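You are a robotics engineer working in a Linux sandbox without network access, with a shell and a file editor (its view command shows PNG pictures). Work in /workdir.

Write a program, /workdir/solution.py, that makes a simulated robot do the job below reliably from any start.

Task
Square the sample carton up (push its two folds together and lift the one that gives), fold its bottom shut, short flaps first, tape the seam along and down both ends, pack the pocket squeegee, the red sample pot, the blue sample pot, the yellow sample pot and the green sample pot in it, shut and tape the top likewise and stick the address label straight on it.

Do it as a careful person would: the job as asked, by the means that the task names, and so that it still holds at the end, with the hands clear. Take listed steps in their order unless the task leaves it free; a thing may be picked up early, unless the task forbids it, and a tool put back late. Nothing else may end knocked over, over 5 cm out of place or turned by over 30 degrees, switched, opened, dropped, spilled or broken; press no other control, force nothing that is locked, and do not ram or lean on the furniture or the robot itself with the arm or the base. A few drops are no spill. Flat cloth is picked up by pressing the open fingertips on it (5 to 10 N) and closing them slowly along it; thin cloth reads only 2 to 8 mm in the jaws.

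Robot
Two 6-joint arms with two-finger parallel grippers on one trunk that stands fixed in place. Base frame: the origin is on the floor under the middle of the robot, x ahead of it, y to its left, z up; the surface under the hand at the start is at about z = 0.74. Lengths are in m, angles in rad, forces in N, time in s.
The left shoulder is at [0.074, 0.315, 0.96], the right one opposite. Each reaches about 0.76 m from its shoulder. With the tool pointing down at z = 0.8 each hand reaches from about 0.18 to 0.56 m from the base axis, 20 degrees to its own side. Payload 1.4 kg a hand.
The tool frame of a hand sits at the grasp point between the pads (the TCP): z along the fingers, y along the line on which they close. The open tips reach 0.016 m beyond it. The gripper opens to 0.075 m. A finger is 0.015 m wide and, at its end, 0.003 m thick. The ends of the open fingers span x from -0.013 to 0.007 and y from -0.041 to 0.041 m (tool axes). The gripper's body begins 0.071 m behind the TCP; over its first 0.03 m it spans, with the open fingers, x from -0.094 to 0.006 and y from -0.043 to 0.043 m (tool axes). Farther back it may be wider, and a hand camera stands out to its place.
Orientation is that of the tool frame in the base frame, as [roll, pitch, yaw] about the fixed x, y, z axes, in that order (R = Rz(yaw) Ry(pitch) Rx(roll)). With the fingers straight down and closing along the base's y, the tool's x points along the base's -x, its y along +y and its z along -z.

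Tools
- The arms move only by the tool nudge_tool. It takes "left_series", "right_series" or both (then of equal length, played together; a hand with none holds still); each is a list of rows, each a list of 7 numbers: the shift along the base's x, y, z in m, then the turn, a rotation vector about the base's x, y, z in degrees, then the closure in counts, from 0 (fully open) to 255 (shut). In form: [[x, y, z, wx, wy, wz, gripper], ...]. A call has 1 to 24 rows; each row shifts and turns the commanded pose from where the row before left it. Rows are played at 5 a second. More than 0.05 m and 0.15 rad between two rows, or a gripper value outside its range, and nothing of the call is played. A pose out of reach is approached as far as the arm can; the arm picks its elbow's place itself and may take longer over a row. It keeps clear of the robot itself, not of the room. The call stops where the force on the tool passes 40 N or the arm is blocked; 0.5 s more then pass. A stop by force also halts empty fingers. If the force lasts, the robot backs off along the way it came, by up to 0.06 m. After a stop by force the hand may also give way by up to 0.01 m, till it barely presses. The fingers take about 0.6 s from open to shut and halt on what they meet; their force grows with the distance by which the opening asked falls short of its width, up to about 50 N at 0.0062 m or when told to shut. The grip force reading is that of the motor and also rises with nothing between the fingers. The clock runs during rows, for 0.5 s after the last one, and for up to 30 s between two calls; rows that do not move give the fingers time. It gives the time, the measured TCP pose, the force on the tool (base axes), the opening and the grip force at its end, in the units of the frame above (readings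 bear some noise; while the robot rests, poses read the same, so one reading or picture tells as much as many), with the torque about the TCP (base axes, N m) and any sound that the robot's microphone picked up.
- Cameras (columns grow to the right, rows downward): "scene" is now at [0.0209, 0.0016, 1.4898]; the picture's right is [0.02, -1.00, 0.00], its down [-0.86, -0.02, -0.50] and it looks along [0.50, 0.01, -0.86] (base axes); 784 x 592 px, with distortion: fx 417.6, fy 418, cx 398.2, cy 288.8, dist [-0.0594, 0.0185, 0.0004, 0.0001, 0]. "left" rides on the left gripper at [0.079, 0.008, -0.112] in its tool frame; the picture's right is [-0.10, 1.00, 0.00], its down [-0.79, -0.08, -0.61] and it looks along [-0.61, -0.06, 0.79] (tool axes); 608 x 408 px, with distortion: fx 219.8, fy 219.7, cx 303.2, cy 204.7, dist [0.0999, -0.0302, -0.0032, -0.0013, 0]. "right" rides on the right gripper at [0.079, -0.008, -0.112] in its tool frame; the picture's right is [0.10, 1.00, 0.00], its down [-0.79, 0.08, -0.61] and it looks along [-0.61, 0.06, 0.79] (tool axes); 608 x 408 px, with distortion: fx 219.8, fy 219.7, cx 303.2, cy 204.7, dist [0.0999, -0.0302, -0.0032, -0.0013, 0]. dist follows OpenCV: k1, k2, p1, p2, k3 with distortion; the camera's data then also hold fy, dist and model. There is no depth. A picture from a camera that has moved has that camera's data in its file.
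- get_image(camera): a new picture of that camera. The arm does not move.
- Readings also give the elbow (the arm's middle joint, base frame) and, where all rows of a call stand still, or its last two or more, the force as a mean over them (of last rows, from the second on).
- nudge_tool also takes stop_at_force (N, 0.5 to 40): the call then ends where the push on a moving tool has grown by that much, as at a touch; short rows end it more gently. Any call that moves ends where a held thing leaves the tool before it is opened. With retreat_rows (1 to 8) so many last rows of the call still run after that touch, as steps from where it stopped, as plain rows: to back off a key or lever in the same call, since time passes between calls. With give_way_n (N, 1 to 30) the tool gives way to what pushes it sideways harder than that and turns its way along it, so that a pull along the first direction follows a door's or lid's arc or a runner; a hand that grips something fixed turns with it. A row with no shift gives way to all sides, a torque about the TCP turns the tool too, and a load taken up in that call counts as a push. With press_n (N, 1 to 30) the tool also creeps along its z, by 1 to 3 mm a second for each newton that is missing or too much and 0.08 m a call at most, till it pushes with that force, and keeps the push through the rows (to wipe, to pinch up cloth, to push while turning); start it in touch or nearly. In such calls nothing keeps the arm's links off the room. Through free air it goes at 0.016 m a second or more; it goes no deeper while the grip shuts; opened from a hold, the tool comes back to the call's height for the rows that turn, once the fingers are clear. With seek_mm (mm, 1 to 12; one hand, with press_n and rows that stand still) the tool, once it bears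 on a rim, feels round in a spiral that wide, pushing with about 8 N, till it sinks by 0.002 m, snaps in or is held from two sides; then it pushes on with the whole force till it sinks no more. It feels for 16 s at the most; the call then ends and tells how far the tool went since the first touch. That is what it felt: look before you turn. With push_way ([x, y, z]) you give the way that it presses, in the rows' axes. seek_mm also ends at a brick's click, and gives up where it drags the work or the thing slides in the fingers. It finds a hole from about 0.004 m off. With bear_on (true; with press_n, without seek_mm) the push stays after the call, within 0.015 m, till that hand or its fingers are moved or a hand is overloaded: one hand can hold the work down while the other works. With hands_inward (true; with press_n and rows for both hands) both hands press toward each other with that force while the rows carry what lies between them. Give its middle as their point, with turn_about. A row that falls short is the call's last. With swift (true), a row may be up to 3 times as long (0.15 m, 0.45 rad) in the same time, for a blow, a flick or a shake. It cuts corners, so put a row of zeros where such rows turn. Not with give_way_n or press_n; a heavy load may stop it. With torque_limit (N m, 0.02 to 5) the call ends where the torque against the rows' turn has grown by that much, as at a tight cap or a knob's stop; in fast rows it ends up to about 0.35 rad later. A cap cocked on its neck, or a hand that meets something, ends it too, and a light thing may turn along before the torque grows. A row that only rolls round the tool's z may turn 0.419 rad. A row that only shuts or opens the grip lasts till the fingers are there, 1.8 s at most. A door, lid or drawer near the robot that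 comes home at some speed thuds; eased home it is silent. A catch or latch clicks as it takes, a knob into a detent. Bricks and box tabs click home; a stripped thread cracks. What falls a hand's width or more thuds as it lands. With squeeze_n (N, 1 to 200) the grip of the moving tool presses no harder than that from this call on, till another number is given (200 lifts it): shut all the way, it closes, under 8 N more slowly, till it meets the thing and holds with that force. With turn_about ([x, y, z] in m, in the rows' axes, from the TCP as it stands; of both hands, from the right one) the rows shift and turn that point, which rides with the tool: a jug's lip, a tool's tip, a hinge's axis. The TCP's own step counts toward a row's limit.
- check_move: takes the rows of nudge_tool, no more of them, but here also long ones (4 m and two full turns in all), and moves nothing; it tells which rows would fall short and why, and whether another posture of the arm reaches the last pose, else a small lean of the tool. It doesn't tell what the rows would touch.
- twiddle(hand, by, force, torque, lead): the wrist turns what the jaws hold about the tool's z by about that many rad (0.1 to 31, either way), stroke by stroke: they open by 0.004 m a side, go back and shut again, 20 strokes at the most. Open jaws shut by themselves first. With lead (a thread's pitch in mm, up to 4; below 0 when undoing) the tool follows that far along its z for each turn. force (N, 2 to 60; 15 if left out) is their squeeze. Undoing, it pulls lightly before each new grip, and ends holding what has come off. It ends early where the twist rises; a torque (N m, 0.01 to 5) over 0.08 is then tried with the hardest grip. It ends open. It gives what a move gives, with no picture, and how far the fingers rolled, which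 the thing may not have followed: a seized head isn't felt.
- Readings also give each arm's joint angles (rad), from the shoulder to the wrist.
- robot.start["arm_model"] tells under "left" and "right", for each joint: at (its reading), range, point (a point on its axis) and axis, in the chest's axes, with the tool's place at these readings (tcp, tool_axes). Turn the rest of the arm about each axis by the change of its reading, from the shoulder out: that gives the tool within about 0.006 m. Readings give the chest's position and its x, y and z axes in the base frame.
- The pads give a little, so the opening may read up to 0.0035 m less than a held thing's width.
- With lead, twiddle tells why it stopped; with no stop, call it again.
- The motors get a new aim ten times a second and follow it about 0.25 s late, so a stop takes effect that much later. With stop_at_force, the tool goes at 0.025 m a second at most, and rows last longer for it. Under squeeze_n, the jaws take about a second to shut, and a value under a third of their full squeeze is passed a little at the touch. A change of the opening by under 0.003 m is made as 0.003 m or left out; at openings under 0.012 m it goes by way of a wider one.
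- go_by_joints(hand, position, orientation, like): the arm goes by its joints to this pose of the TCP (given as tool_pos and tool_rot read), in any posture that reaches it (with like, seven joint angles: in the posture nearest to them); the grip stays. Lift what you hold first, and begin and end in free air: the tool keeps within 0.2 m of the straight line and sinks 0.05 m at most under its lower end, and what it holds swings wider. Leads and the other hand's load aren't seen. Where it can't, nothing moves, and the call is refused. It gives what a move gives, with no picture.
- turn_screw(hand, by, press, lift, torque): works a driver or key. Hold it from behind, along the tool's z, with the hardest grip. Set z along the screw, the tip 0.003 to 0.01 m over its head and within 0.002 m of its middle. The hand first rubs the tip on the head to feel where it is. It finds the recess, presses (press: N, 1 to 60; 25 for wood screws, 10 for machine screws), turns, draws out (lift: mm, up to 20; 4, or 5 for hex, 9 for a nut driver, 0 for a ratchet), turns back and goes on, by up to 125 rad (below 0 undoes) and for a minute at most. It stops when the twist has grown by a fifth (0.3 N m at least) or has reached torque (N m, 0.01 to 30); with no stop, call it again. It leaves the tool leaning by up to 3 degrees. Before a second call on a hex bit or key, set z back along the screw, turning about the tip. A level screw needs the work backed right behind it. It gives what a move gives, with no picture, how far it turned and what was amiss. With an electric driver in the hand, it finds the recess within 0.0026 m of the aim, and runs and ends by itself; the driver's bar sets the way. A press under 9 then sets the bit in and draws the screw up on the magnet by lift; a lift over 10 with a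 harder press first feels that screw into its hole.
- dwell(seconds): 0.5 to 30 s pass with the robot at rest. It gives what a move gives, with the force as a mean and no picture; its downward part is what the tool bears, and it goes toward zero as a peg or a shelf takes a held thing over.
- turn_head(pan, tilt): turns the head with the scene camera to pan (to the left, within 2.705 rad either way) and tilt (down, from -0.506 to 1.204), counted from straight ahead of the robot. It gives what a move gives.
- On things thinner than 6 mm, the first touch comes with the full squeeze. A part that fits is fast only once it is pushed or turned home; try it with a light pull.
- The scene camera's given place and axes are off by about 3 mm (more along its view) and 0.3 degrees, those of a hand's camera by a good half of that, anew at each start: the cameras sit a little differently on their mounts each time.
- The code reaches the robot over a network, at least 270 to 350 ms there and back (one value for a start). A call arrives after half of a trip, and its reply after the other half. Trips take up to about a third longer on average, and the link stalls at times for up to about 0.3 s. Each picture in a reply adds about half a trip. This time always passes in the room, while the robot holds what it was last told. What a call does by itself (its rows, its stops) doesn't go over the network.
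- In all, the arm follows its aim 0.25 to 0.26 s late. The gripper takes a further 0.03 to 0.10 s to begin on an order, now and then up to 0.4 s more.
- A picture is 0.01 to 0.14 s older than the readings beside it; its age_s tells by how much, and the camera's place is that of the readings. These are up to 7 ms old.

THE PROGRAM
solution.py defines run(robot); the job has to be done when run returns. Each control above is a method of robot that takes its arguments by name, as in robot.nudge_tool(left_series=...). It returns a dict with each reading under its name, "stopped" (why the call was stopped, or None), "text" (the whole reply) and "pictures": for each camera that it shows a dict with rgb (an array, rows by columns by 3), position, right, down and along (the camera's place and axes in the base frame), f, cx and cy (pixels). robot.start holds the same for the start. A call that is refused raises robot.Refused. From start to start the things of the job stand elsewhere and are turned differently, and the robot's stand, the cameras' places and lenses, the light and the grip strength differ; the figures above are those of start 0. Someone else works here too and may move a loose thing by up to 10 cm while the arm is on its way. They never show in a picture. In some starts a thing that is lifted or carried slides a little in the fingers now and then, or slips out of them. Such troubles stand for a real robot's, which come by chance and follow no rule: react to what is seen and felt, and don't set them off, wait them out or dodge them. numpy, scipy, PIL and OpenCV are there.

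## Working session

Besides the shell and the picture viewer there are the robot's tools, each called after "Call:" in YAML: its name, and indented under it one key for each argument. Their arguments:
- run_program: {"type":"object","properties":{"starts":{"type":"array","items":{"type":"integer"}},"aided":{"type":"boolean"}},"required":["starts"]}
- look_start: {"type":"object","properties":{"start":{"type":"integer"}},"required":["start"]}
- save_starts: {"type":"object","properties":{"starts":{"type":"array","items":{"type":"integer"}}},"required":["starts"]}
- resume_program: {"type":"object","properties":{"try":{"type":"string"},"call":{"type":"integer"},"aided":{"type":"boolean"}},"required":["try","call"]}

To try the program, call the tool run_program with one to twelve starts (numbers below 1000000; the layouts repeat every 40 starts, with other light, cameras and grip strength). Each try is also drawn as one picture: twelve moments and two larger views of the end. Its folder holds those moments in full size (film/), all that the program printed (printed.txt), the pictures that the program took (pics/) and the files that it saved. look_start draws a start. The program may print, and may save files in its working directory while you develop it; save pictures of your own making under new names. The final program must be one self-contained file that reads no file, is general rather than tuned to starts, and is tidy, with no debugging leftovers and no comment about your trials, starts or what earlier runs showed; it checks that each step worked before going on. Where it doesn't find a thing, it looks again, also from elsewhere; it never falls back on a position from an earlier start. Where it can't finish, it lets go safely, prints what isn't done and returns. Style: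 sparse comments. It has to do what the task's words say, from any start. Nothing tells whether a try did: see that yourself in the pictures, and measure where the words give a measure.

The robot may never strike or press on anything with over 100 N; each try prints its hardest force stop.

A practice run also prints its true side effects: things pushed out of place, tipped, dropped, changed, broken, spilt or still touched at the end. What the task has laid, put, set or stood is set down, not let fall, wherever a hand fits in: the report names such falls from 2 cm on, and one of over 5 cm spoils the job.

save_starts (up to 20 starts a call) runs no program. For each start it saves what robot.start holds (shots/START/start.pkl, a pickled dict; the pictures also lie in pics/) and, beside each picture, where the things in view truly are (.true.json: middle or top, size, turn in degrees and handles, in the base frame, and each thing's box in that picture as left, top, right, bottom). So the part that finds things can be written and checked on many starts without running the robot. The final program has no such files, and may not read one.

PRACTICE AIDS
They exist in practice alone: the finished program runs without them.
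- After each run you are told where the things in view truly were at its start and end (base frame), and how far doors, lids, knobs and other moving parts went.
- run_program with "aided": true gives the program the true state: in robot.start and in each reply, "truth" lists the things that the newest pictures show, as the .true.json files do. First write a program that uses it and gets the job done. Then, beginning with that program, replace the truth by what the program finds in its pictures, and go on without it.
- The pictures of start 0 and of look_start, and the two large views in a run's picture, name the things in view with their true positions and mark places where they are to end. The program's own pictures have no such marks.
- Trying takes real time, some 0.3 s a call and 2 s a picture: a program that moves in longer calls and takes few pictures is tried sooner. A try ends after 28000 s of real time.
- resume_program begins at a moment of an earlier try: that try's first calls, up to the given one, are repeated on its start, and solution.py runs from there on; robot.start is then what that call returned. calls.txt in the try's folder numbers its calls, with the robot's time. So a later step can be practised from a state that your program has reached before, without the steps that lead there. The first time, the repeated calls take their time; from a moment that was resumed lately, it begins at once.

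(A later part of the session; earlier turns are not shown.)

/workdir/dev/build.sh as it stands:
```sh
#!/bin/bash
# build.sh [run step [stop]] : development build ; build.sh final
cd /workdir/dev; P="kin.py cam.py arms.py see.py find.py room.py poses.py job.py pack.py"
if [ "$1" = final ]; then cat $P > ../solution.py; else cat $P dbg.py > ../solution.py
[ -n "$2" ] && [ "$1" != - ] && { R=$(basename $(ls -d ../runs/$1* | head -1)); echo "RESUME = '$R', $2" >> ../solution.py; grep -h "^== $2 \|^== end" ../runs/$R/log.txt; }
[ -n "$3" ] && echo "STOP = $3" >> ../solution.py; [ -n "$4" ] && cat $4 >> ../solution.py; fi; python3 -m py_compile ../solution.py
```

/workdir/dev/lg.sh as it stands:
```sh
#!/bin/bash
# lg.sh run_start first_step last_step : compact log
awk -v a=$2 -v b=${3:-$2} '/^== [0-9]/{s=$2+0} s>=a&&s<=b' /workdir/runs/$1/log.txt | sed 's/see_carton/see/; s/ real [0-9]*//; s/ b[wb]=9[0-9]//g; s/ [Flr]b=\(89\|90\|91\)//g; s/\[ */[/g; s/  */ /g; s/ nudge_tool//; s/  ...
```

```bash
cd /workdir/dev; ./build.sh - 0 99; df -h /workdir | tail -1; du -sh ../runs
```

```text
/dev/vda        252G   29G   53G  36% /
27G	../runs
```

Call:
run_program:
  starts: [103,113,117,118,119,128,130,137,138,139]
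  aided: true

```text
start 103: the program ran to its end; ended at 1924 s after 848 calls; force stops 0; side effects: none; picture: runs/098_start103/film.png
truly, at the start (base frame, m): sample carton middle [0.355, -0.106, 0.742], turned -79.0 degrees; pocket squeegee middle [0.588, 0.218, 0.755], turned 53.0 degrees; sample carton inside top [0.311, -0.115, 0.818], turned -79.0 degrees; red sample pot middle [0.5, 0.236, 0.765], turned 38.0 degrees; blue sample pot middle [0.555, 0.302, 0.765], turned 47.0 degrees; yellow sample pot middle [0.435, 0.29, 0.765], turned 56.0 degrees; green sample pot middle [0.489, 0.356, 0.765], turned 65.0 degrees; address label middle [0.534, -0.45, 0.815], turned -90.0 degrees; sample carton left bottom flap middle [0.265, -0.093, 0.748], turned to 0.0 degrees (shut 90.0, open 0.0); sample carton left wall middle [0.349, -0.077, 0.748], turned to 2.0 degrees (shut 90.0, open 0.0); sample carton front bottom flap middle [0.267, -0.124, 0.742], turned to 0.0 degrees (shut 90.0, open 0.0); sample carton left top flap middle [0.432, -0.06, 0.748], turned to 0.0 degrees (shut 90.0, open 0.0); sample carton front top flap middle [0.442, -0.089, 0.742], turned to 0.0 degrees (shut 90.0, open 0.0); sample carton back bottom flap middle [0.296, -0.271, 0.751], turned to 0.0 degrees (shut 90.0, open 0.0); sample carton back wall middle [0.384, -0.254, 0.751], turned to 178.0 degrees (shut 90.0, open 0.0); sample carton back top flap middle [0.471, -0.236, 0.751], turned to 0.0 degrees (shut 90.0, open 0.0)
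truly, at the end (base frame, m): sample carton middle [0.486, -0.067, 0.792], turned -91.0 degrees; green sample pot middle [0.384, -0.139, 0.768], turned -44.0 degrees; address label middle [0.384, -0.067, 0.845], turned 0.0 degrees; red tape gun middle [0.417, -0.629, 0.769], turned 18.0 degrees; label feeder middle [0.56, -0.45, 0.777], turned -90.0 degrees; sample carton right wall middle [0.407, -0.173, 0.792], turned to 89.1 degrees (shut 90.0, open 0.0); goods tray middle [0.528, 0.268, 0.746], turned 50.0 degrees; sample carton right top flap middle [0.408, -0.135, 0.839], turned to 89.9 degrees (shut 90.0, open 0.0)
truly, parts that move: sample carton left bottom flap turns from 90 (shut) to 0 (open) degrees: 0 at the start, 0 to 150 on the way, 89.7 at the end; sample carton left wall turns from 90 (shut) to 0 (open) degrees: 2 at the start, 2 to 135 on the way, 89.1 at the end; sample carton front bottom flap turns from 90 (shut) to 0 (open) degrees: 0 at the start, -0.4 to 90.4 on the way, 90 at the end; sample carton left top flap turns from 90 (shut) to 0 (open) degrees: 0 at the start, -48.1 to 151 on the way, 91.7 at the end; sample carton front top flap turns from 90 (shut) to 0 (open) degrees: 0 at the start, -14.1 to 90.4 on the way, 90.2 at the end; sample carton back bottom flap turns from 90 (shut) to 0 (open) degrees: 0 at the start, -0.8 to 90.4 on the way, 90.2 at the end; sample carton back wall turns from 90 (shut) to 0 (open) degrees: 178 at the start, 45 to 178 on the way, 90.9 at the end; sample carton back top flap turns from 90 (shut) to 0 (open) degrees: 0 at the start, -22.9 to 90.4 on the way, 90.2 at the end

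start 113: the program ran to its end; ended at 1954 s after 903 calls; force stops 0; side effects: none; picture: runs/098_start113/film.png
truly, at the start (base frame, m): sample carton middle [0.341, 0.063, 0.742], turned -62.0 degrees; pocket squeegee middle [0.373, 0.374, 0.755], turned -53.0 degrees; sample carton inside top [0.301, 0.043, 0.818], turned -62.0 degrees; red sample pot middle [0.414, 0.454, 0.765], turned -68.0 degrees; blue sample pot middle [0.463, 0.382, 0.765], turned -59.0 degrees; yellow sample pot middle [0.485, 0.501, 0.765], turned -50.0 degrees; green sample pot middle [0.533, 0.43, 0.765], turned -41.0 degrees; address label middle [0.451, -0.274, 0.815], turned -87.0 degrees; sample carton left bottom flap middle [0.251, 0.051, 0.748], turned to 0.0 degrees (shut 90.0, open 0.0); sample carton front bottom flap middle [0.262, 0.022, 0.742], turned to 0.0 degrees (shut 90.0, open 0.0); sample carton left wall middle [0.327, 0.09, 0.748], turned to 2.0 degrees (shut 90.0, open 0.0); sample carton back bottom flap middle [0.331, -0.11, 0.751], turned to 0.0 degrees (shut 90.0, open 0.0); sample carton left top flap middle [0.402, 0.129, 0.748], turned to 0.0 degrees (shut 90.0, open 0.0); sample carton back wall middle [0.41, -0.069, 0.751], turned to 178.0 degrees (shut 90.0, open 0.0); sample carton front top flap middle [0.419, 0.105, 0.742], turned to 0.0 degrees (shut 90.0, open 0.0); goods tray middle [0.439, 0.418, 0.746], turned -56.0 degrees
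truly, at the end (base frame, m): sample carton middle [0.437, -0.042, 0.792], turned -95.0 degrees; green sample pot middle [0.329, -0.109, 0.768], turned -153.0 degrees; address label middle [0.335, -0.035, 0.845], turned -4.0 degrees; red tape gun middle [0.371, -0.464, 0.769], turned -7.0 degrees; goods tray middle [0.439, 0.418, 0.746], turned -56.0 degrees; label feeder middle [0.478, -0.272, 0.777], turned -87.0 degrees; sample carton right wall middle [0.351, -0.145, 0.792], turned to 87.6 degrees (shut 90.0, open 0.0); sample carton right top flap middle [0.353, -0.107, 0.839], turned to 89.9 degrees (shut 90.0, open 0.0)
truly, parts that move: sample carton left bottom flap turns from 90 (shut) to 0 (open) degrees: 0 at the start, 0 to 149.9 on the way, 89.7 at the end; sample carton front bottom flap turns from 90 (shut) to 0 (open) degrees: 0 at the start, -0.4 to 90.4 on the way, 90 at the end; sample carton left wall turns from 90 (shut) to 0 (open) degrees: 2 at the start, 2 to 135 on the way, 87.6 at the end; sample carton back bottom flap turns from 90 (shut) to 0 (open) degrees: 0 at the start, 0 to 90.4 on the way, 90 at the end; sample carton left top flap turns from 90 (shut) to 0 (open) degrees: 0 at the start, -46.5 to 150.5 on the way, 91.3 at the end; sample carton back wall turns from 90 (shut) to 0 (open) degrees: 178 at the start, 45 to 178 on the way, 92.4 at the end; sample carton front top flap turns from 90 (shut) to 0 (open) degrees: 0 at the start, -14 to 90.4 on the way, 90.2 at the end; sample carton back top flap turns from 90 (shut) to 0 (open) degrees: 0 at the start, -22.9 to 90.4 on the way, 90.2 at the end

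start 117: the program ran to its end; ended at 2035 s after 931 calls; force stops 0; side effects: none; picture: runs/098_start117/film.png
truly, at the start (base frame, m): sample carton middle [0.428, -0.084, 0.742], turned -134.0 degrees; pocket squeegee middle [0.574, 0.19, 0.755], turned 91.0 degrees; sample carton inside top [0.396, -0.054, 0.818], turned -134.0 degrees; red sample pot middle [0.494, 0.15, 0.765], turned 76.0 degrees; blue sample pot middle [0.497, 0.236, 0.765], turned 85.0 degrees; yellow sample pot middle [0.409, 0.153, 0.765], turned 94.0 degrees; green sample pot middle [0.412, 0.239, 0.765], turned 103.0 degrees; address label middle [0.479, -0.485, 0.815], turned -90.0 degrees; sample carton back bottom flap middle [0.26, -0.131, 0.751], turned to 0.0 degrees (shut 90.0, open 0.0); sample carton back wall middle [0.324, -0.193, 0.751], turned to 178.0 degrees (shut 90.0, open 0.0); sample carton front bottom flap middle [0.364, -0.023, 0.742], turned to 0.0 degrees (shut 90.0, open 0.0); sample carton back top flap middle [0.388, -0.254, 0.751], turned to 0.0 degrees (shut 90.0, open 0.0); sample carton left bottom flap middle [0.387, -0.004, 0.748], turned to 0.0 degrees (shut 90.0, open 0.0); sample carton left wall middle [0.449, -0.063, 0.748], turned to 2.0 degrees (shut 90.0, open 0.0); sample carton front top flap middle [0.492, -0.146, 0.742], turned to 0.0 degrees (shut 90.0, open 0.0); sample carton left top flap middle [0.51, -0.121, 0.748], turned to 0.0 degrees (shut 90.0, open 0.0)
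truly, at the end (base frame, m): sample carton middle [0.487, -0.062, 0.792], turned -91.0 degrees; green sample pot middle [0.385, -0.132, 0.768], turned 14.0 degrees; address label middle [0.383, -0.063, 0.845], turned -2.0 degrees; red tape gun middle [0.405, -0.668, 0.769], turned 6.0 degrees; label feeder middle [0.505, -0.485, 0.777], turned -90.0 degrees; sample carton right wall middle [0.408, -0.17, 0.792], turned to 88.7 degrees (shut 90.0, open 0.0); sample carton right top flap middle [0.408, -0.131, 0.839], turned to 89.9 degrees (shut 90.0, open 0.0)
truly, parts that move: sample carton back bottom flap turns from 90 (shut) to 0 (open) degrees: 0 at the start, 0 to 90.4 on the way, 90.2 at the end; sample carton back wall turns from 90 (shut) to 0 (open) degrees: 178 at the start, 45 to 178 on the way, 91.3 at the end; sample carton front bottom flap turns from 90 (shut) to 0 (open) degrees: 0 at the start, -0.3 to 90.4 on the way, 90 at the end; sample carton back top flap turns from 90 (shut) to 0 (open) degrees: 0 at the start, -22.4 to 90.4 on the way, 90.2 at the end; sample carton left bottom flap turns from 90 (shut) to 0 (open) degrees: 0 at the start, 0 to 150.8 on the way, 89.7 at the end; sample carton left wall turns from 90 (shut) to 0 (open) degrees: 2 at the start, 2 to 135 on the way, 88.7 at the end; sample carton front top flap turns from 90 (shut) to 0 (open) degrees: 0 at the start, -14 to 90.4 on the way, 90.2 at the end; sample carton left top flap turns from 90 (shut) to 0 (open) degrees: 0 at the start, -47.7 to 152.3 on the way, 92.5 at the end

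start 118: the program ran to its end; ended at 1936 s after 895 calls; force stops 0; side effects: none; picture: runs/098_start118/film.png
truly, at the start (base frame, m): sample carton middle [0.39, 0.06, 0.742], turned -90.0 degrees; pocket squeegee middle [0.498, 0.356, 0.755], turned 85.0 degrees; sample carton inside top [0.345, 0.06, 0.818], turned -90.0 degrees; red sample pot middle [0.414, 0.324, 0.765], turned 70.0 degrees; blue sample pot middle [0.426, 0.41, 0.765], turned 79.0 degrees; yellow sample pot middle [0.33, 0.336, 0.765], turned 88.0 degrees; green sample pot middle [0.342, 0.422, 0.765], turned 97.0 degrees; address label middle [0.534, -0.3, 0.815], turned -90.0 degrees; sample carton front bottom flap middle [0.301, 0.06, 0.742], turned to 0.0 degrees (shut 90.0, open 0.0); sample carton left bottom flap middle [0.305, 0.09, 0.748], turned to 0.0 degrees (shut 90.0, open 0.0); sample carton back bottom flap middle [0.301, -0.09, 0.751], turned to 0.0 degrees (shut 90.0, open 0.0); sample carton left wall middle [0.39, 0.09, 0.748], turned to 2.0 degrees (shut 90.0, open 0.0); sample carton back wall middle [0.39, -0.09, 0.751], turned to 178.0 degrees (shut 90.0, open 0.0); sample carton left top flap middle [0.475, 0.09, 0.748], turned to 0.0 degrees (shut 90.0, open 0.0); sample carton front top flap middle [0.479, 0.06, 0.742], turned to 0.0 degrees (shut 90.0, open 0.0); sample carton back top flap middle [0.479, -0.09, 0.751], turned to 0.0 degrees (shut 90.0, open 0.0)
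truly, at the end (base frame, m): green sample pot middle [0.384, -0.131, 0.768], turned -35.0 degrees; address label middle [0.385, -0.057, 0.845], turned -3.0 degrees; red tape gun middle [0.412, -0.439, 0.769], turned 26.0 degrees; goods tray middle [0.42, 0.367, 0.746], turned 82.0 degrees; label feeder middle [0.561, -0.3, 0.777], turned -90.0 degrees; sample carton right wall middle [0.404, -0.164, 0.792], turned to 87.5 degrees (shut 90.0, open 0.0); sample carton right top flap middle [0.405, -0.126, 0.839], turned to 89.9 degrees (shut 90.0, open 0.0)
truly, parts that move: sample carton front bottom flap turns from 90 (shut) to 0 (open) degrees: 0 at the start, -0.5 to 90.4 on the way, 90 at the end; sample carton left bottom flap turns from 90 (shut) to 0 (open) degrees: 0 at the start, 0 to 150.2 on the way, 89.7 at the end; sample carton back bottom flap turns from 90 (shut) to 0 (open) degrees: 0 at the start, 0 to 90.4 on the way, 90.2 at the end; sample carton left wall turns from 90 (shut) to 0 (open) degrees: 2 at the start, 2 to 135 on the way, 87.5 at the end; sample carton back wall turns from 90 (shut) to 0 (open) degrees: 178 at the start, 45 to 178 on the way, 92.5 at the end; sample carton left top flap turns from 90 (shut) to 0 (open) degrees: 0 at the start, -47.3 to 151.9 on the way, 92.2 at the end; sample carton front top flap turns from 90 (shut) to 0 (open) degrees: 0 at the start, -13.7 to 90.4 on the way, 90.2 at the end; sample carton back top flap turns from 90 (shut) to 0 (open) degrees: 0 at the start, -20.4 to 90.4 on the way, 90.3 at the end

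start 119: the program ran to its end; ended at 1866 s after 855 calls; force stops 0; side effects: none; picture: runs/098_start119/film.png
truly, at the start (base frame, m): sample carton middle [0.466, -0.115, 0.742], turned -61.0 degrees; pocket squeegee middle [0.49, 0.309, 0.755], turned -154.0 degrees; sample carton inside top [0.427, -0.136, 0.818], turned -61.0 degrees; red sample pot middle [0.561, 0.253, 0.765], turned -169.0 degrees; blue sample pot middle [0.481, 0.219, 0.765], turned -160.0 degrees; yellow sample pot middle [0.594, 0.174, 0.765], turned -151.0 degrees; green sample pot middle [0.515, 0.141, 0.765], turned -142.0 degrees; address label middle [0.584, -0.442, 0.815], turned -79.0 degrees; sample carton back bottom flap middle [0.461, -0.289, 0.751], turned to 0.0 degrees (shut 90.0, open 0.0); sample carton right bottom flap middle [0.479, -0.313, 0.744], turned to -0.0 degrees (shut 90.0, open 0.0); red tape gun middle [0.488, -0.62, 0.769], turned 20.0 degrees; goods tray middle [0.521, 0.236, 0.746], turned -157.0 degrees; label feeder middle [0.61, -0.437, 0.777], turned -79.0 degrees; sample carton front bottom flap middle [0.388, -0.158, 0.742], turned to 0.0 degrees (shut 90.0, open 0.0); sample carton back wall middle [0.539, -0.245, 0.751], turned to 178.0 degrees (shut 90.0, open 0.0); sample carton left bottom flap middle [0.377, -0.13, 0.748], turned to 0.0 degrees (shut 90.0, open 0.0)
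truly, at the end (base frame, m): sample carton middle [0.487, -0.066, 0.792], turned -91.0 degrees; green sample pot middle [0.383, -0.139, 0.768], turned 149.0 degrees; address label middle [0.383, -0.068, 0.845], turned -2.0 degrees; red tape gun middle [0.5, -0.62, 0.769], turned 22.0 degrees; label feeder middle [0.61, -0.437, 0.777], turned -79.0 degrees; sample carton right wall middle [0.407, -0.173, 0.792], turned to 88.9 degrees (shut 90.0, open 0.0); sample carton right top flap middle [0.408, -0.134, 0.839], turned to 89.9 degrees (shut 90.0, open 0.0); goods tray middle [0.521, 0.236, 0.746], turned -157.0 degrees
truly, parts that move: sample carton back bottom flap turns from 90 (shut) to 0 (open) degrees: 0 at the start, -1.8 to 90.4 on the way, 90.2 at the end; sample carton right bottom flap turns from 90 (shut) to 0 (open) degrees: -0 at the start, -0 to 149.1 on the way, 89.7 at the end; sample carton front bottom flap turns from 90 (shut) to 0 (open) degrees: 0 at the start, -1.5 to 90.4 on the way, 90 at the end; sample carton back wall turns from 90 (shut) to 0 (open) degrees: 178 at the start, 45 to 178 on the way, 91.1 at the end; sample carton left bottom flap turns from 90 (shut) to 0 (open) degrees: 0 at the start, 0 to 149.8 on the way, 89.7 at the end; sample carton left wall turns from 90 (shut) to 0 (open) degrees: 2 at the start, 2 to 135 on the way, 88.9 at the end; sample carton left top flap turns from 90 (shut) to 0 (open) degrees: 0 at the start, -49.4 to 150.6 on the way, 91.4 at the end; sample carton front top flap turns from 90 (shut) to 0 (open) degrees: 0 at the start, -13.7 to 90.3 on the way, 90.2 at the end

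start 128: the program ran to its end; ended at 2128 s after 955 calls; force stops 0; side effects: none; picture: runs/098_start128/film.png
truly, at the start (base frame, m): sample carton middle [0.542, -0.137, 0.742], turned -93.0 degrees; pocket squeegee middle [0.519, 0.109, 0.755], turned 16.0 degrees; sample carton inside top [0.497, -0.134, 0.818], turned -93.0 degrees; red sample pot middle [0.459, 0.176, 0.765], turned 1.0 degrees; blue sample pot middle [0.543, 0.196, 0.765], turned 10.0 degrees; yellow sample pot middle [0.439, 0.259, 0.765], turned 19.0 degrees; green sample pot middle [0.523, 0.279, 0.765], turned 28.0 degrees; address label middle [0.684, -0.45, 0.815], turned -90.0 degrees; sample carton front bottom flap middle [0.453, -0.132, 0.742], turned to 0.0 degrees (shut 90.0, open 0.0); sample carton left bottom flap middle [0.459, -0.102, 0.748], turned to 0.0 degrees (shut 90.0, open 0.0); sample carton back bottom flap middle [0.445, -0.282, 0.751], turned to 0.0 degrees (shut 90.0, open 0.0); sample carton left wall middle [0.544, -0.107, 0.748], turned to 2.0 degrees (shut 90.0, open 0.0); sample carton back wall middle [0.533, -0.287, 0.751], turned to 178.0 degrees (shut 90.0, open 0.0); sample carton left top flap middle [0.628, -0.112, 0.748], turned to 0.0 degrees (shut 90.0, open 0.0); sample carton front top flap middle [0.631, -0.142, 0.742], turned to 0.0 degrees (shut 90.0, open 0.0); sample carton back top flap middle [0.622, -0.292, 0.751], turned to 0.0 degrees (shut 90.0, open 0.0)
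truly, at the end (base frame, m): green sample pot middle [0.428, -0.169, 0.768], turned -61.0 degrees; address label middle [0.432, -0.089, 0.845], turned -1.0 degrees; red tape gun middle [0.547, -0.592, 0.769], turned 23.0 degrees; sample carton right wall middle [0.452, -0.199, 0.792], turned to 89.6 degrees (shut 90.0, open 0.0); sample carton right top flap middle [0.452, -0.161, 0.839], turned to 89.9 degrees (shut 90.0, open 0.0)
truly, parts that move: sample carton front bottom flap turns from 90 (shut) to 0 (open) degrees: 0 at the start, -0.4 to 90.4 on the way, 90 at the end; sample carton left bottom flap turns from 90 (shut) to 0 (open) degrees: 0 at the start, 0 to 150.4 on the way, 89.7 at the end; sample carton back bottom flap turns from 90 (shut) to 0 (open) degrees: 0 at the start, 0 to 90.4 on the way, 90.1 at the end; sample carton left wall turns from 90 (shut) to 0 (open) degrees: 2 at the start, 2 to 135 on the way, 89.6 at the end; sample carton back wall turns from 90 (shut) to 0 (open) degrees: 178 at the start, 45 to 178 on the way, 90.4 at the end; sample carton left top flap turns from 90 (shut) to 0 (open) degrees: 0 at the start, -47.8 to 150.9 on the way, 91.6 at the end; sample carton front top flap turns from 90 (shut) to 0 (open) degrees: 0 at the start, -15.4 to 90.3 on the way, 90.2 at the end; sample carton back top flap turns from 90 (shut) to 0 (open) degrees: 0 at the start, -22.8 to 90.4 on the way, 90.2 at the end

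start 130: the program ran to its end; ended at 2095 s after 938 calls; force stops 0; side effects: none; picture: runs/098_start130/film.png
truly, at the start (base frame, m): sample carton middle [0.452, 0.03, 0.742], turned -93.0 degrees; pocket squeegee middle [0.637, 0.424, 0.755], turned 161.0 degrees; sample carton inside top [0.408, 0.032, 0.818], turned -93.0 degrees; red sample pot middle [0.647, 0.335, 0.765], turned 146.0 degrees; blue sample pot middle [0.567, 0.368, 0.765], turned 155.0 degrees; yellow sample pot middle [0.614, 0.256, 0.765], turned 164.0 degrees; green sample pot middle [0.535, 0.289, 0.765], turned 173.0 degrees; address label middle [0.634, -0.35, 0.815], turned -90.0 degrees; sample carton front bottom flap middle [0.363, 0.035, 0.742], turned to 0.0 degrees (shut 90.0, open 0.0); sample carton back bottom flap middle [0.355, -0.115, 0.751], turned to 0.0 degrees (shut 90.0, open 0.0); sample carton left bottom flap middle [0.369, 0.065, 0.748], turned to 0.0 degrees (shut 90.0, open 0.0); sample carton back wall middle [0.444, -0.12, 0.751], turned to 178.0 degrees (shut 90.0, open 0.0); sample carton left wall middle [0.454, 0.06, 0.748], turned to 2.0 degrees (shut 90.0, open 0.0); sample carton left top flap middle [0.539, 0.055, 0.748], turned to 0.0 degrees (shut 90.0, open 0.0); sample carton front top flap middle [0.541, 0.025, 0.742], turned to 0.0 degrees (shut 90.0, open 0.0); sample carton back top flap middle [0.532, -0.125, 0.751], turned to 0.0 degrees (shut 90.0, open 0.0)
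truly, at the end (base frame, m): green sample pot middle [0.382, -0.133, 0.768], turned 84.0 degrees; address label middle [0.385, -0.061, 0.845], turned -2.0 degrees; red tape gun middle [0.502, -0.527, 0.769], turned 21.0 degrees; sample carton right wall middle [0.406, -0.168, 0.792], turned to 88.9 degrees (shut 90.0, open 0.0); sample carton right top flap middle [0.407, -0.13, 0.839], turned to 89.9 degrees (shut 90.0, open 0.0); goods tray middle [0.607, 0.351, 0.746], turned 158.0 degrees
truly, parts that move: sample carton front bottom flap turns from 90 (shut) to 0 (open) degrees: 0 at the start, -0.5 to 90.4 on the way, 90 at the end; sample carton back bottom flap turns from 90 (shut) to 0 (open) degrees: 0 at the start, 0 to 90.4 on the way, 90.2 at the end; sample carton left bottom flap turns from 90 (shut) to 0 (open) degrees: 0 at the start, 0 to 149.2 on the way, 89.7 at the end; sample carton back wall turns from 90 (shut) to 0 (open) degrees: 178 at the start, 45 to 178 on the way, 91.1 at the end; sample carton left wall turns from 90 (shut) to 0 (open) degrees: 2 at the start, 2 to 135 on the way, 88.9 at the end; sample carton left top flap turns from 90 (shut) to 0 (open) degrees: 0 at the start, -50.8 to 150.2 on the way, 91.1 at the end; sample carton front top flap turns from 90 (shut) to 0 (open) degrees: 0 at the start, -13.4 to 90.4 on the way, 90.2 at the end; sample carton back top flap turns from 90 (shut) to 0 (open) degrees: 0 at the start, -22.4 to 90.4 on the way, 90.2 at the end

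start 137: the program ran to its end; ended at 2055 s after 951 calls; force stops 0; side effects: none; picture: runs/098_start137/film.png
truly, at the start (base frame, m): pocket squeegee middle [0.69, 0.421, 0.755], turned 134.0 degrees; sample carton inside top [0.441, 0.094, 0.818], turned -108.0 degrees; red sample pot middle [0.658, 0.337, 0.765], turned 119.0 degrees; blue sample pot middle [0.602, 0.402, 0.765], turned 128.0 degrees; yellow sample pot middle [0.593, 0.281, 0.765], turned 137.0 degrees; green sample pot middle [0.537, 0.347, 0.765], turned 146.0 degrees; address label middle [0.634, -0.3, 0.815], turned -90.0 degrees; sample carton back bottom flap middle [0.353, -0.035, 0.751], turned to 0.0 degrees (shut 90.0, open 0.0); sample carton right bottom flap middle [0.348, -0.065, 0.744], turned to -0.0 degrees (shut 90.0, open 0.0); sample carton back wall middle [0.438, -0.062, 0.751], turned to 178.0 degrees (shut 90.0, open 0.0); sample carton front bottom flap middle [0.399, 0.108, 0.742], turned to 0.0 degrees (shut 90.0, open 0.0); sample carton left bottom flap middle [0.412, 0.135, 0.748], turned to 0.0 degrees (shut 90.0, open 0.0); sample carton left wall middle [0.493, 0.109, 0.748], turned to 2.0 degrees (shut 90.0, open 0.0); sample carton back top flap middle [0.523, -0.089, 0.751], turned to 0.0 degrees (shut 90.0, open 0.0); sample carton front top flap middle [0.568, 0.054, 0.742], turned to 0.0 degrees (shut 90.0, open 0.0); sample carton left top flap middle [0.574, 0.084, 0.748], turned to 0.0 degrees (shut 90.0, open 0.0)
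truly, at the end (base frame, m): green sample pot middle [0.388, -0.132, 0.768], turned 37.0 degrees; address label middle [0.387, -0.06, 0.845], turned -1.0 degrees; red tape gun middle [0.504, -0.476, 0.769], turned 30.0 degrees; sample carton right wall middle [0.411, -0.165, 0.792], turned to 87.7 degrees (shut 90.0, open 0.0); sample carton right top flap middle [0.41, -0.126, 0.839], turned to 89.9 degrees (shut 90.0, open 0.0)
truly, parts that move: sample carton back bottom flap turns from 90 (shut) to 0 (open) degrees: 0 at the start, 0 to 90.4 on the way, 90.2 at the end; sample carton right bottom flap turns from 90 (shut) to 0 (open) degrees: -0 at the start, -0 to 149.8 on the way, 89.7 at the end; sample carton back wall turns from 90 (shut) to 0 (open) degrees: 178 at the start, 45 to 178 on the way, 92.3 at the end; sample carton front bottom flap turns from 90 (shut) to 0 (open) degrees: 0 at the start, -0.3 to 90.4 on the way, 90 at the end; sample carton left bottom flap turns from 90 (shut) to 0 (open) degrees: 0 at the start, 0 to 149.5 on the way, 89.7 at the end; sample carton left wall turns from 90 (shut) to 0 (open) degrees: 2 at the start, 2 to 135 on the way, 87.7 at the end; sample carton back top flap turns from 90 (shut) to 0 (open) degrees: 0 at the start, -21.8 to 90.4 on the way, 90.2 at the end; sample carton front top flap turns from 90 (shut) to 0 (open) degrees: 0 at the start, -13.7 to 90.4 on the way, 90.2 at the end

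start 138: the program ran to its end; ended at 2075 s after 941 calls; force stops 0; side effects: none; picture: runs/098_start138/film.png
truly, at the start (base frame, m): sample carton middle [0.478, -0.077, 0.742], turned -103.0 degrees; pocket squeegee middle [0.681, 0.254, 0.755], turned 97.0 degrees; sample carton inside top [0.435, -0.067, 0.818], turned -103.0 degrees; red sample pot middle [0.606, 0.206, 0.765], turned 82.0 degrees; blue sample pot middle [0.599, 0.291, 0.765], turned 91.0 degrees; yellow sample pot middle [0.521, 0.199, 0.765], turned 100.0 degrees; green sample pot middle [0.515, 0.285, 0.765], turned 109.0 degrees; address label middle [0.579, -0.381, 0.815], turned -92.0 degrees; sample carton right bottom flap middle [0.354, -0.233, 0.744], turned to -0.0 degrees (shut 90.0, open 0.0); red tape gun middle [0.485, -0.557, 0.769], turned 6.0 degrees; sample carton right wall middle [0.436, -0.252, 0.744], turned to 2.0 degrees (shut 90.0, open 0.0); sample carton back bottom flap middle [0.357, -0.202, 0.751], turned to 0.0 degrees (shut 90.0, open 0.0); sample carton back wall middle [0.443, -0.223, 0.751], turned to 178.0 degrees (shut 90.0, open 0.0); sample carton right top flap middle [0.519, -0.272, 0.744], turned to -0.0 degrees (shut 90.0, open 0.0); label feeder middle [0.605, -0.382, 0.777], turned -92.0 degrees; sample carton back top flap middle [0.53, -0.244, 0.751], turned to 0.0 degrees (shut 90.0, open 0.0)
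truly, at the end (base frame, m): green sample pot middle [0.385, -0.127, 0.768], turned 20.0 degrees; address label middle [0.379, -0.057, 0.845], turned -1.0 degrees; red tape gun middle [0.492, -0.567, 0.769], turned 25.0 degrees; label feeder middle [0.605, -0.382, 0.777], turned -92.0 degrees; sample carton right wall middle [0.406, -0.165, 0.792], turned to 89.4 degrees (shut 90.0, open 0.0); sample carton right top flap middle [0.407, -0.126, 0.839], turned to 89.9 degrees (shut 90.0, open 0.0)
truly, parts that move: sample carton right bottom flap turns from 90 (shut) to 0 (open) degrees: -0 at the start, -0 to 149.6 on the way, 89.7 at the end; sample carton right wall turns from 90 (shut) to 0 (open) degrees: 2 at the start, 2 to 135 on the way, 89.4 at the end; sample carton back bottom flap turns from 90 (shut) to 0 (open) degrees: 0 at the start, -1.5 to 90.4 on the way, 90.2 at the end; sample carton back wall turns from 90 (shut) to 0 (open) degrees: 178 at the start, 45 to 178 on the way, 90.6 at the end; sample carton right top flap turns from 90 (shut) to 0 (open) degrees: -0 at the start, -48 to 130 on the way, 89.9 at the end; sample carton back top flap turns from 90 (shut) to 0 (open) degrees: 0 at the start, -22.5 to 90.4 on the way, 90.2 at the end; sample carton front bottom flap turns from 90 (shut) to 0 (open) degrees: 0 at the start, -1.2 to 90.4 on the way, 90 at the end; sample carton left bottom flap turns from 90 (shut) to 0 (open) degrees: 0 at the start, 0 to 149.8 on the way, 89.7 at the end

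start 139: the program ran to its end; ended at 2439 s after 1075 calls; force stops 0; side effects: parcel tray was pushed out of place; picture: runs/098_start139/film.png
truly, at the start (base frame, m): sample carton middle [0.347, -0.058, 0.742], turned -110.0 degrees; pocket squeegee middle [0.364, 0.306, 0.755], turned 166.0 degrees; sample carton inside top [0.305, -0.043, 0.818], turned -110.0 degrees; red sample pot middle [0.382, 0.218, 0.765], turned 151.0 degrees; blue sample pot middle [0.3, 0.243, 0.765], turned 160.0 degrees; yellow sample pot middle [0.358, 0.137, 0.765], turned 169.0 degrees; green sample pot middle [0.276, 0.161, 0.765], turned 178.0 degrees; address label middle [0.484, -0.4, 0.815], turned -90.0 degrees; sample carton front bottom flap middle [0.263, -0.028, 0.742], turned to 0.0 degrees (shut 90.0, open 0.0); sample carton back bottom flap middle [0.212, -0.169, 0.751], turned to 0.0 degrees (shut 90.0, open 0.0); goods tray middle [0.341, 0.231, 0.746], turned 163.0 degrees; sample carton left bottom flap middle [0.277, -0.001, 0.748], turned to 0.0 degrees (shut 90.0, open 0.0); sample carton back wall middle [0.296, -0.199, 0.751], turned to 178.0 degrees (shut 90.0, open 0.0); sample carton left wall middle [0.357, -0.03, 0.748], turned to 2.0 degrees (shut 90.0, open 0.0); sample carton left top flap middle [0.437, -0.058, 0.748], turned to 0.0 degrees (shut 90.0, open 0.0); sample carton front top flap middle [0.43, -0.088, 0.742], turned to 0.0 degrees (shut 90.0, open 0.0)
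truly, at the end (base frame, m): sample carton middle [0.461, 0.062, 0.792], turned -95.0 degrees; sample carton inside top [0.385, 0.069, 0.748], turned -95.0 degrees; green sample pot middle [0.356, -0.006, 0.768], turned 146.0 degrees; address label middle [0.337, 0.05, 0.845], turned 15.0 degrees; red tape gun middle [0.364, -0.549, 0.769], turned 14.0 degrees; goods tray middle [0.327, 0.312, 0.746], turned 174.0 degrees; sample carton left wall middle [0.394, 0.175, 0.792], turned to 89.9 degrees (shut 90.0, open 0.0); sample carton left top flap middle [0.391, 0.137, 0.838], turned to 91.6 degrees (shut 90.0, open 0.0); label feeder middle [0.396, -0.166, 0.777], turned -9.0 degrees
truly, parts that move: sample carton front bottom flap turns from 90 (shut) to 0 (open) degrees: 0 at the start, -2 to 90.5 on the way, 90 at the end; sample carton back bottom flap turns from 90 (shut) to 0 (open) degrees: 0 at the start, -2.2 to 90.5 on the way, 90 at the end; sample carton left bottom flap turns from 90 (shut) to 0 (open) degrees: 0 at the start, 0 to 150.3 on the way, 89.7 at the end; sample carton back wall turns from 90 (shut) to 0 (open) degrees: 178 at the start, 45 to 178 on the way, 90.1 at the end; sample carton left wall turns from 90 (shut) to 0 (open) degrees: 2 at the start, 2 to 135 on the way, 89.9 at the end; sample carton left top flap turns from 90 (shut) to 0 (open) degrees: 0 at the start, -48.5 to 150.9 on the way, 91.6 at the end; sample carton front top flap turns from 90 (shut) to 0 (open) degrees: 0 at the start, -14.1 to 90.4 on the way, 90.2 at the end; sample carton back top flap turns from 90 (shut) to 0 (open) degrees: 0 at the start, -21.8 to 90.4 on the way, 90.2 at the end
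```

```bash
cd /workdir/dev; for s in 103 113 117 118 119 128 130 137 138 139; do echo "-- $s"; grep -h '\*\*' ../runs/098_start$s/log.txt | cut -c1-160; done; W=170 ./lg.sh 098_start139 0 17
```

```text
-- 103
-- 113
-- 117
  ** #316 TROUBLE a hand came down on something descend<hover<lift_gun<take_gun<tape<attempt
  ** #332 TROUBLE a hand came down on something descend<hover<lift_gun<take_gun<tape<attempt
-- 118
-- 119
-- 128
  ** #798 TROUBLE the gun was not found search<hover<lift_gun<take_gun<tape<attempt
-- 130
-- 137
  ** #479 TROUBLE an arm was stopped play<move<rise<pick<pack<attempt
-- 138
-- 139
  ** #299 TROUBLE the carton does not stay square square_up<attempt
== 0 look round call 0 t=0
 search red [380 216 0.0] err [-2 -2 -0.0]; blue [299 241 0.0] err [-1 -2 -0.0]; yellow [355 135 0.0] err [-3 -2 -0.0]; green [274 160 0.0] err [-2 -1 -0.0]; squeegee [36
 search tray [340 227 163.1] err [-1 -4 0.1]
 search feeder [480 -400 -91.2] err [-4 -0 -1.2]; gun [361 -547 14.2] err [-4 1 2.2]
 #47 see [318 -129 -110.1 2.0 0 0 0 0] 0.82 | T [322 -128 746] -109.9 bw=178
 edge 0.214 poster [array([0.596, -0.038, 0.87 ])]
== 1 square the carton call 47 t=106
 #68 see [322 -228 -100.0 2.0 0 0 0 0] 0.81 | T [326 -228 746] -99.6 bw=178
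 #84 see [323 -242 -96.6 2.0 0 0 0 0] 0.78 | T [326 -242 746] -96.1 bw=178
 arranged [323 -242 -96.6] need 7 stand 6 clamp 13
 #101 see [327 -238 -96.4 2.7 0 0 0 0] 0.86 | T [327 -238 746] -96.1 bw=178
 #116 see [323 -238 -96.2 2.0 0 0 0 0] 0.77 | T [326 -238 746] -96.1 bw=178
 arranged [323 -238 -96.2] need 7 stand 4 clamp 13
 #137 see [322 -239 -96.4 5.0 0 0 0 0] 0.90 | T [326 -238 751] -96.1 bw=174
 #163 see [330 -180 -96.5 79.7 0 0 0 0] 0.97 | T [334 -180 818] -96.3 bw=100
 #184 see [320 -180 -97.0 93.9 0 0 0 0] 0.93 | T [324 -179 818] 82.9 bw=87 rw=93
 #198 see [367 -144 -90.7 92.5 0 0 0 0] 0.88 | T [371 -142 818] 90.0 bw=89
 arranged [367 -144 -90.7] need 14 stand 43 clamp 54
 #211 see [367 -147 -90.2 87.9 0 0 0 0] 0.86 | T [371 -146 818] -90.0
 arranged [367 -147 -90.2] need 14 stand 43 clamp 55
 #231 see [359 -161 -90.8 94.2 0 0 0 0] 0.93 | T [364 -159 818] 90.0 bw=87
 arranged [359 -161 -90.8] need 12 stand 48 clamp 45
 #245 see [359 -168 -90.4 87.6 0 0 0 0] 0.88 | T [364 -166 818] -90.0
 arranged [359 -168 -90.4] need 12 stand 48 clamp 47
 #265 see [351 -181 -90.6 93.5 0 0 0 0] 0.91 | T [355 -179 818] 90.0 bw=87
 arranged [351 -181 -90.6] need 9 stand 42 clamp 38
 #279 see [351 -186 -90.5 87.9 0 0 0 0] 0.89 | T [355 -186 818] -90.0
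 arranged [351 -186 -90.5] need 9 stand 42 clamp 38
 #299 see [346 -197 -90.9 93.1 0 0 0 0] 0.88 | T [350 -196 818] 90.0 bw=87
 ** #299 TROUBLE the carton does not stay square square_up<attempt
 #300 see [346 -198 -90.9 93.9 0 0 0 0] 0.89 | T [350 -196 818] 90.0 bw=87
 #314 see [365 -143 -90.6 89.5 0 0 0 0] 0.88 | T [370 -141 818] -90.0
 arranged [365 -143 -90.6] need 14 stand 44 clamp 52
== 2 turn it bottom up call 314 t=773
 arranged [365 -143 -90.6] need 14 stand 44 clamp 52
 arranged [365 -143 -90.6] need 14 stand 44 clamp 52
 #332 see [373 -99 -84.1 85.1 0 0 0 0] 0.78 | T rw=85
== 3 fold the short bottom flaps call 332 t=813
 arranged [373 -99 -84.1] need 16 stand 32 clamp 51
 #345 see [373 -101 -83.2 88.0 0 106 0 81] 0.75 | T rb=92
== 4 fold the long bottom flaps call 345 t=874
 #360 see [395 -160 -52.3 88.0 0 88 0 88] 0.73 | T rb=92
 arranged [395 -160 -52.3] need 11 stand 43 clamp 17
 #393 see [388 -163 -51.2 88.0 -0 88 51 88] 0.74 | T bb=51 rb=92
 arranged [388 -163 -51.2] need 8 stand 40 clamp 14
 #425 see [390 -163 -49.8 88.0 53 88 54 88] 0.77 | T bb=53 Fb=49 rb=92
== 5 tape the bottom call 425 t=1064
 #441 see [410 -139 -54.3 88.0 53 88 54 88] 0.75 | T bb=53 Fb=49 rb=92
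 arranged [410 -139 -54.3] need 17 stand 29 clamp 21
 search gun [376 -540 9.4] err [-2 1 1.4]
 #452 hover gun [375 -541 7.7] err [-3 0 -0.3] 1.01
 #456 see [410 -139 -54.4 88.0 53 88 54 88] 0.75 | T Fb=49 rb=92
 #470 see [411 -141 -55.4 88.0 90 88 90 88] 0.86 | T [413 -136 866] 35.2 lb=92 lw=90 rb=92
 #518 ['heard: snap']
 #534 see [402 -130 -55.1 88.0 90 88 90 88] 0.74 | T rb=92
 taped 1.0
 taped 1.0
== 6 stand it upright call 534 t=1276
 #549 see [412 -63 -90.0 88.0 90 90 90 90] 0.72 | T rb=92 rw=90
 arranged [412 -63 -90.0] need 23 stand 32 clamp 70
 #567 see [353 -46 -87.2 88.0 0 0 0 0] 0.91 | T rw=90
 #581 see [410 -144 -89.9 88.0 0 0 0 0] 0.89 | T
 arranged [410 -144 -89.9] need 21 stand 73 clamp 42
 #599 see [368 -59 -83.5 88.0 0 0 0 0] 0.78 | T rw=90
== 7 open its top call 599 t=1414
 arranged [368 -59 -83.5] need 20 stand 28 clamp 28
 #611 see [365 -60 -83.1 90.2 0 -23 0 -26] 0.79 | T rt=-24 rw=90
== 8 pack the squeegee call 611 t=1446
 #625 see [337 -58 -76.2 90.2 0 -23 0 -26] 0.79 | T rt=-24 rw=90
 arranged [337 -58 -76.2] need 10 stand 15 clamp 21
 search squeegee [363 304 167.6] err [-1 -2 1.6]
 grip squeegee [-13. -1. 7. 0.] room 4
 #635 hover squeegee [362 307 166.0] err [-2 1 -0.0] 0.94
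 #656 see [338 -58 -75.9 90.2 0 -23 0 -26] 0.75 | T rt=-24 rw=90
 put_in True {'s': '[-17 -1 758.0 3.0 188]'}
== 9 pack the red pot call 657 t=1540
 arranged [338 -58 -75.9] need 10 stand 18 clamp 20
 search red [381 216 0.0] err [-1 -2 -0.0]
 grip red [-10. 0. 6. 0.] room 10
 #668 hover red [380 218 0.0] err [-2 0 -0.0] 1.0
 #687 see [338 -57 -76.3 90.2 0 -23 0 -26] 0.78 | T rt=-24 rw=90
 put_in True {'s': '[-54 -9 758.0 0.0 198]', 'r': '[10 44 767.0 5.0 0]'}
== 10 pack the blue pot call 688 t=1600
 arranged [338 -57 -76.3] need 10 stand 15 clamp 22
 search blue [297 241 0.0] err [-3 -2 -0.0]
 grip blue [-10. 0. 6. 0.] room 10
 #698 hover blue [298 242 0.0] err [-2 -1 -0.0] 0.99
 #717 see [338 -57 -76.2 90.2 0 -23 0 -26] 0.77 | T rt=-24 rw=90
 put_in True {'s': '[-54 -5 758.0 0.0 202]', 'r': '[9 44 767.0 5.0 0]', 'b': '[11 -35 767.0 5.0 0]'}
== 11 pack the yellow pot call 718 t=1658
 arranged [338 -57 -76.2] need 10 stand 18 clamp 21
 search yellow [356 135 0.0] err [-2 -2 -0.0]
 grip yellow [-30. 0. 42. 0.] room 10
 #728 hover yellow [356 135 0.0] err [-2 -2 -0.0] 1.0
 #733 still_there 0.63
 #747 see [343 -60 -77.7 90.2 0 -23 0 -26] 0.72 | T rt=-24 rw=90
 put_in True {'s': '[-55 -8 758.0 0.0 204]', 'r': '[7 42 767.0 5.0 0]', 'b': '[11 -38 767.0 5.0 0]', 'y': '[68 45 768.0 0.0 0]'}
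== 12 pack the green pot call 748 t=1717
 #762 see [337 -59 -77.3 90.2 0 -23 0 -26] 0.74 | T rt=-23 rw=90
 arranged [337 -59 -77.3] need 9 stand 18 clamp 24
 search green [272 161 0.0] err [-4 -0 -0.0]
 grip green [-70. 0. 42. 0.] room 10
 #772 hover green [272 158 0.0] err [-4 -3 -0.0] 0.99
 #790 see [337 -57 -77.0 90.2 0 -23 0 -26] 0.72 | T rt=-23 rw=90
 put_in True {'s': '[-53 -6 758.0 0.0 203]', 'r': '[10 43 767.0 5.0 0]', 'b': '[11 -36 767.0 5.0 0]', 'y': '[71 49 768.0 0.0 0]', 'g': '[75 -21 768.0 0.0 0]'}
== 13 fold the short top flaps call 791 t=1801
 arranged [337 -57 -77.0] need 23 stand 14 clamp 23
 #808 see [336 -58 -76.2 90.2 -5 -23 -5 -26] 0.68 | T rt=-23 rw=90
 arranged [336 -58 -76.2] need 44 stand 13 clamp 20
 #821 see [335 -58 -77.3 90.2 -5 77 -5 93] 0.67 | T rt=75
== 14 fold the long top flaps call 821 t=1892
 #834 see [387 -137 -51.1 90.2 -5 88 -5 88] 0.67 | T [390 -138 792] -142.2 bt=-10 rt=75
 arranged [387 -137 -51.1] need 8 stand 39 clamp 3
 #864 see [385 -140 -51.5 90.2 -9 88 49 88] 0.84 | T [390 -138 792] -141.9 bt=-10 rt=87
 arranged [385 -140 -51.5] need 8 stand 38 clamp 5
 #895 see [387 -140 -51.3 90.2 52 88 53 88] 0.93 | T [390 -138 792] -141.9 bt=49 rt=87
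== 15 tape the top call 895 t=2079
 !! #899 descend<begin<take right margin 0.02 at 2/3 j4
 !! #900 descend<begin<take right margin 0.02 at 0/1 j4
 !! #901 descend<begin<take right margin 0.02 at 0/1 j4
 #909 see [390 -156 -60.5 90.2 52 88 53 88] 0.89 | T [392 -154 792] -150.8 bt=49 Ft=53 rt=87
 arranged [390 -156 -60.5] need 20 stand 40 clamp 14
 search gun [362 -547 16.1] err [-4 1 2.1]
 #918 hover gun [363 -548 14.3] err [-3 0 0.3] 1.04
 #922 see [389 -156 -60.5 90.2 52 88 53 88] 0.88 | T [392 -154 792] -150.8 bt=49 rt=87
 #925 still_there 0.77
 #936 see [388 -155 -61.0 90.2 90 88 90 88] 1.05 | T [392 -154 792] -150.8 bt=90 Ft=90 lt=92 lw=90 rt=90
 #944 ['heard: snap, rip']
 #979 ['heard: snap, rip']
 #980 ['heard: snap']
 #996 see [389 -155 -60.9 90.2 90 88 90 88] 0.83 | T [392 -154 792] -150.8 bt=90 Ft=90 rt=90
 taped 1.0
 taped 1.0
== 16 stick the label on call 996 t=2278
 #1010 see [402 -95 -80.9 90.2 90 90 90 90] 0.80 | T rt=90
 #1024 see [414 -64 -90.9 90.2 90 90 90 90] 0.77 | T rt=90 rw=90
 arranged [414 -64 -90.9] need 41 stand 28 clamp 48
 search feeder [502 -401 -87.3] err [14 -1 2.7]
 paper 0.93
 #1040 still_there 0.06
 #1042 see [381 60 -94.8 90.2 90 90 90 90] 0.77 | T lt=92 lw=90
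 #1045 still_there 0.63
 #1049 look [384 70 792] -95.6 bt=90 Ft=90 lt=92 lw=90 rt=90 rw=90
 paper 1.00
 #1073 see [382 67 -95.0 90.2 90 90 90 90] 0.82 | T lt=92 lw=90
 paper 0.77
== 17 lay the tape gun as it lay call 1073 t=2435
 search gun [360 -549 15.5] err [-4 0 1.5]
== end call 1075 t=2438
```

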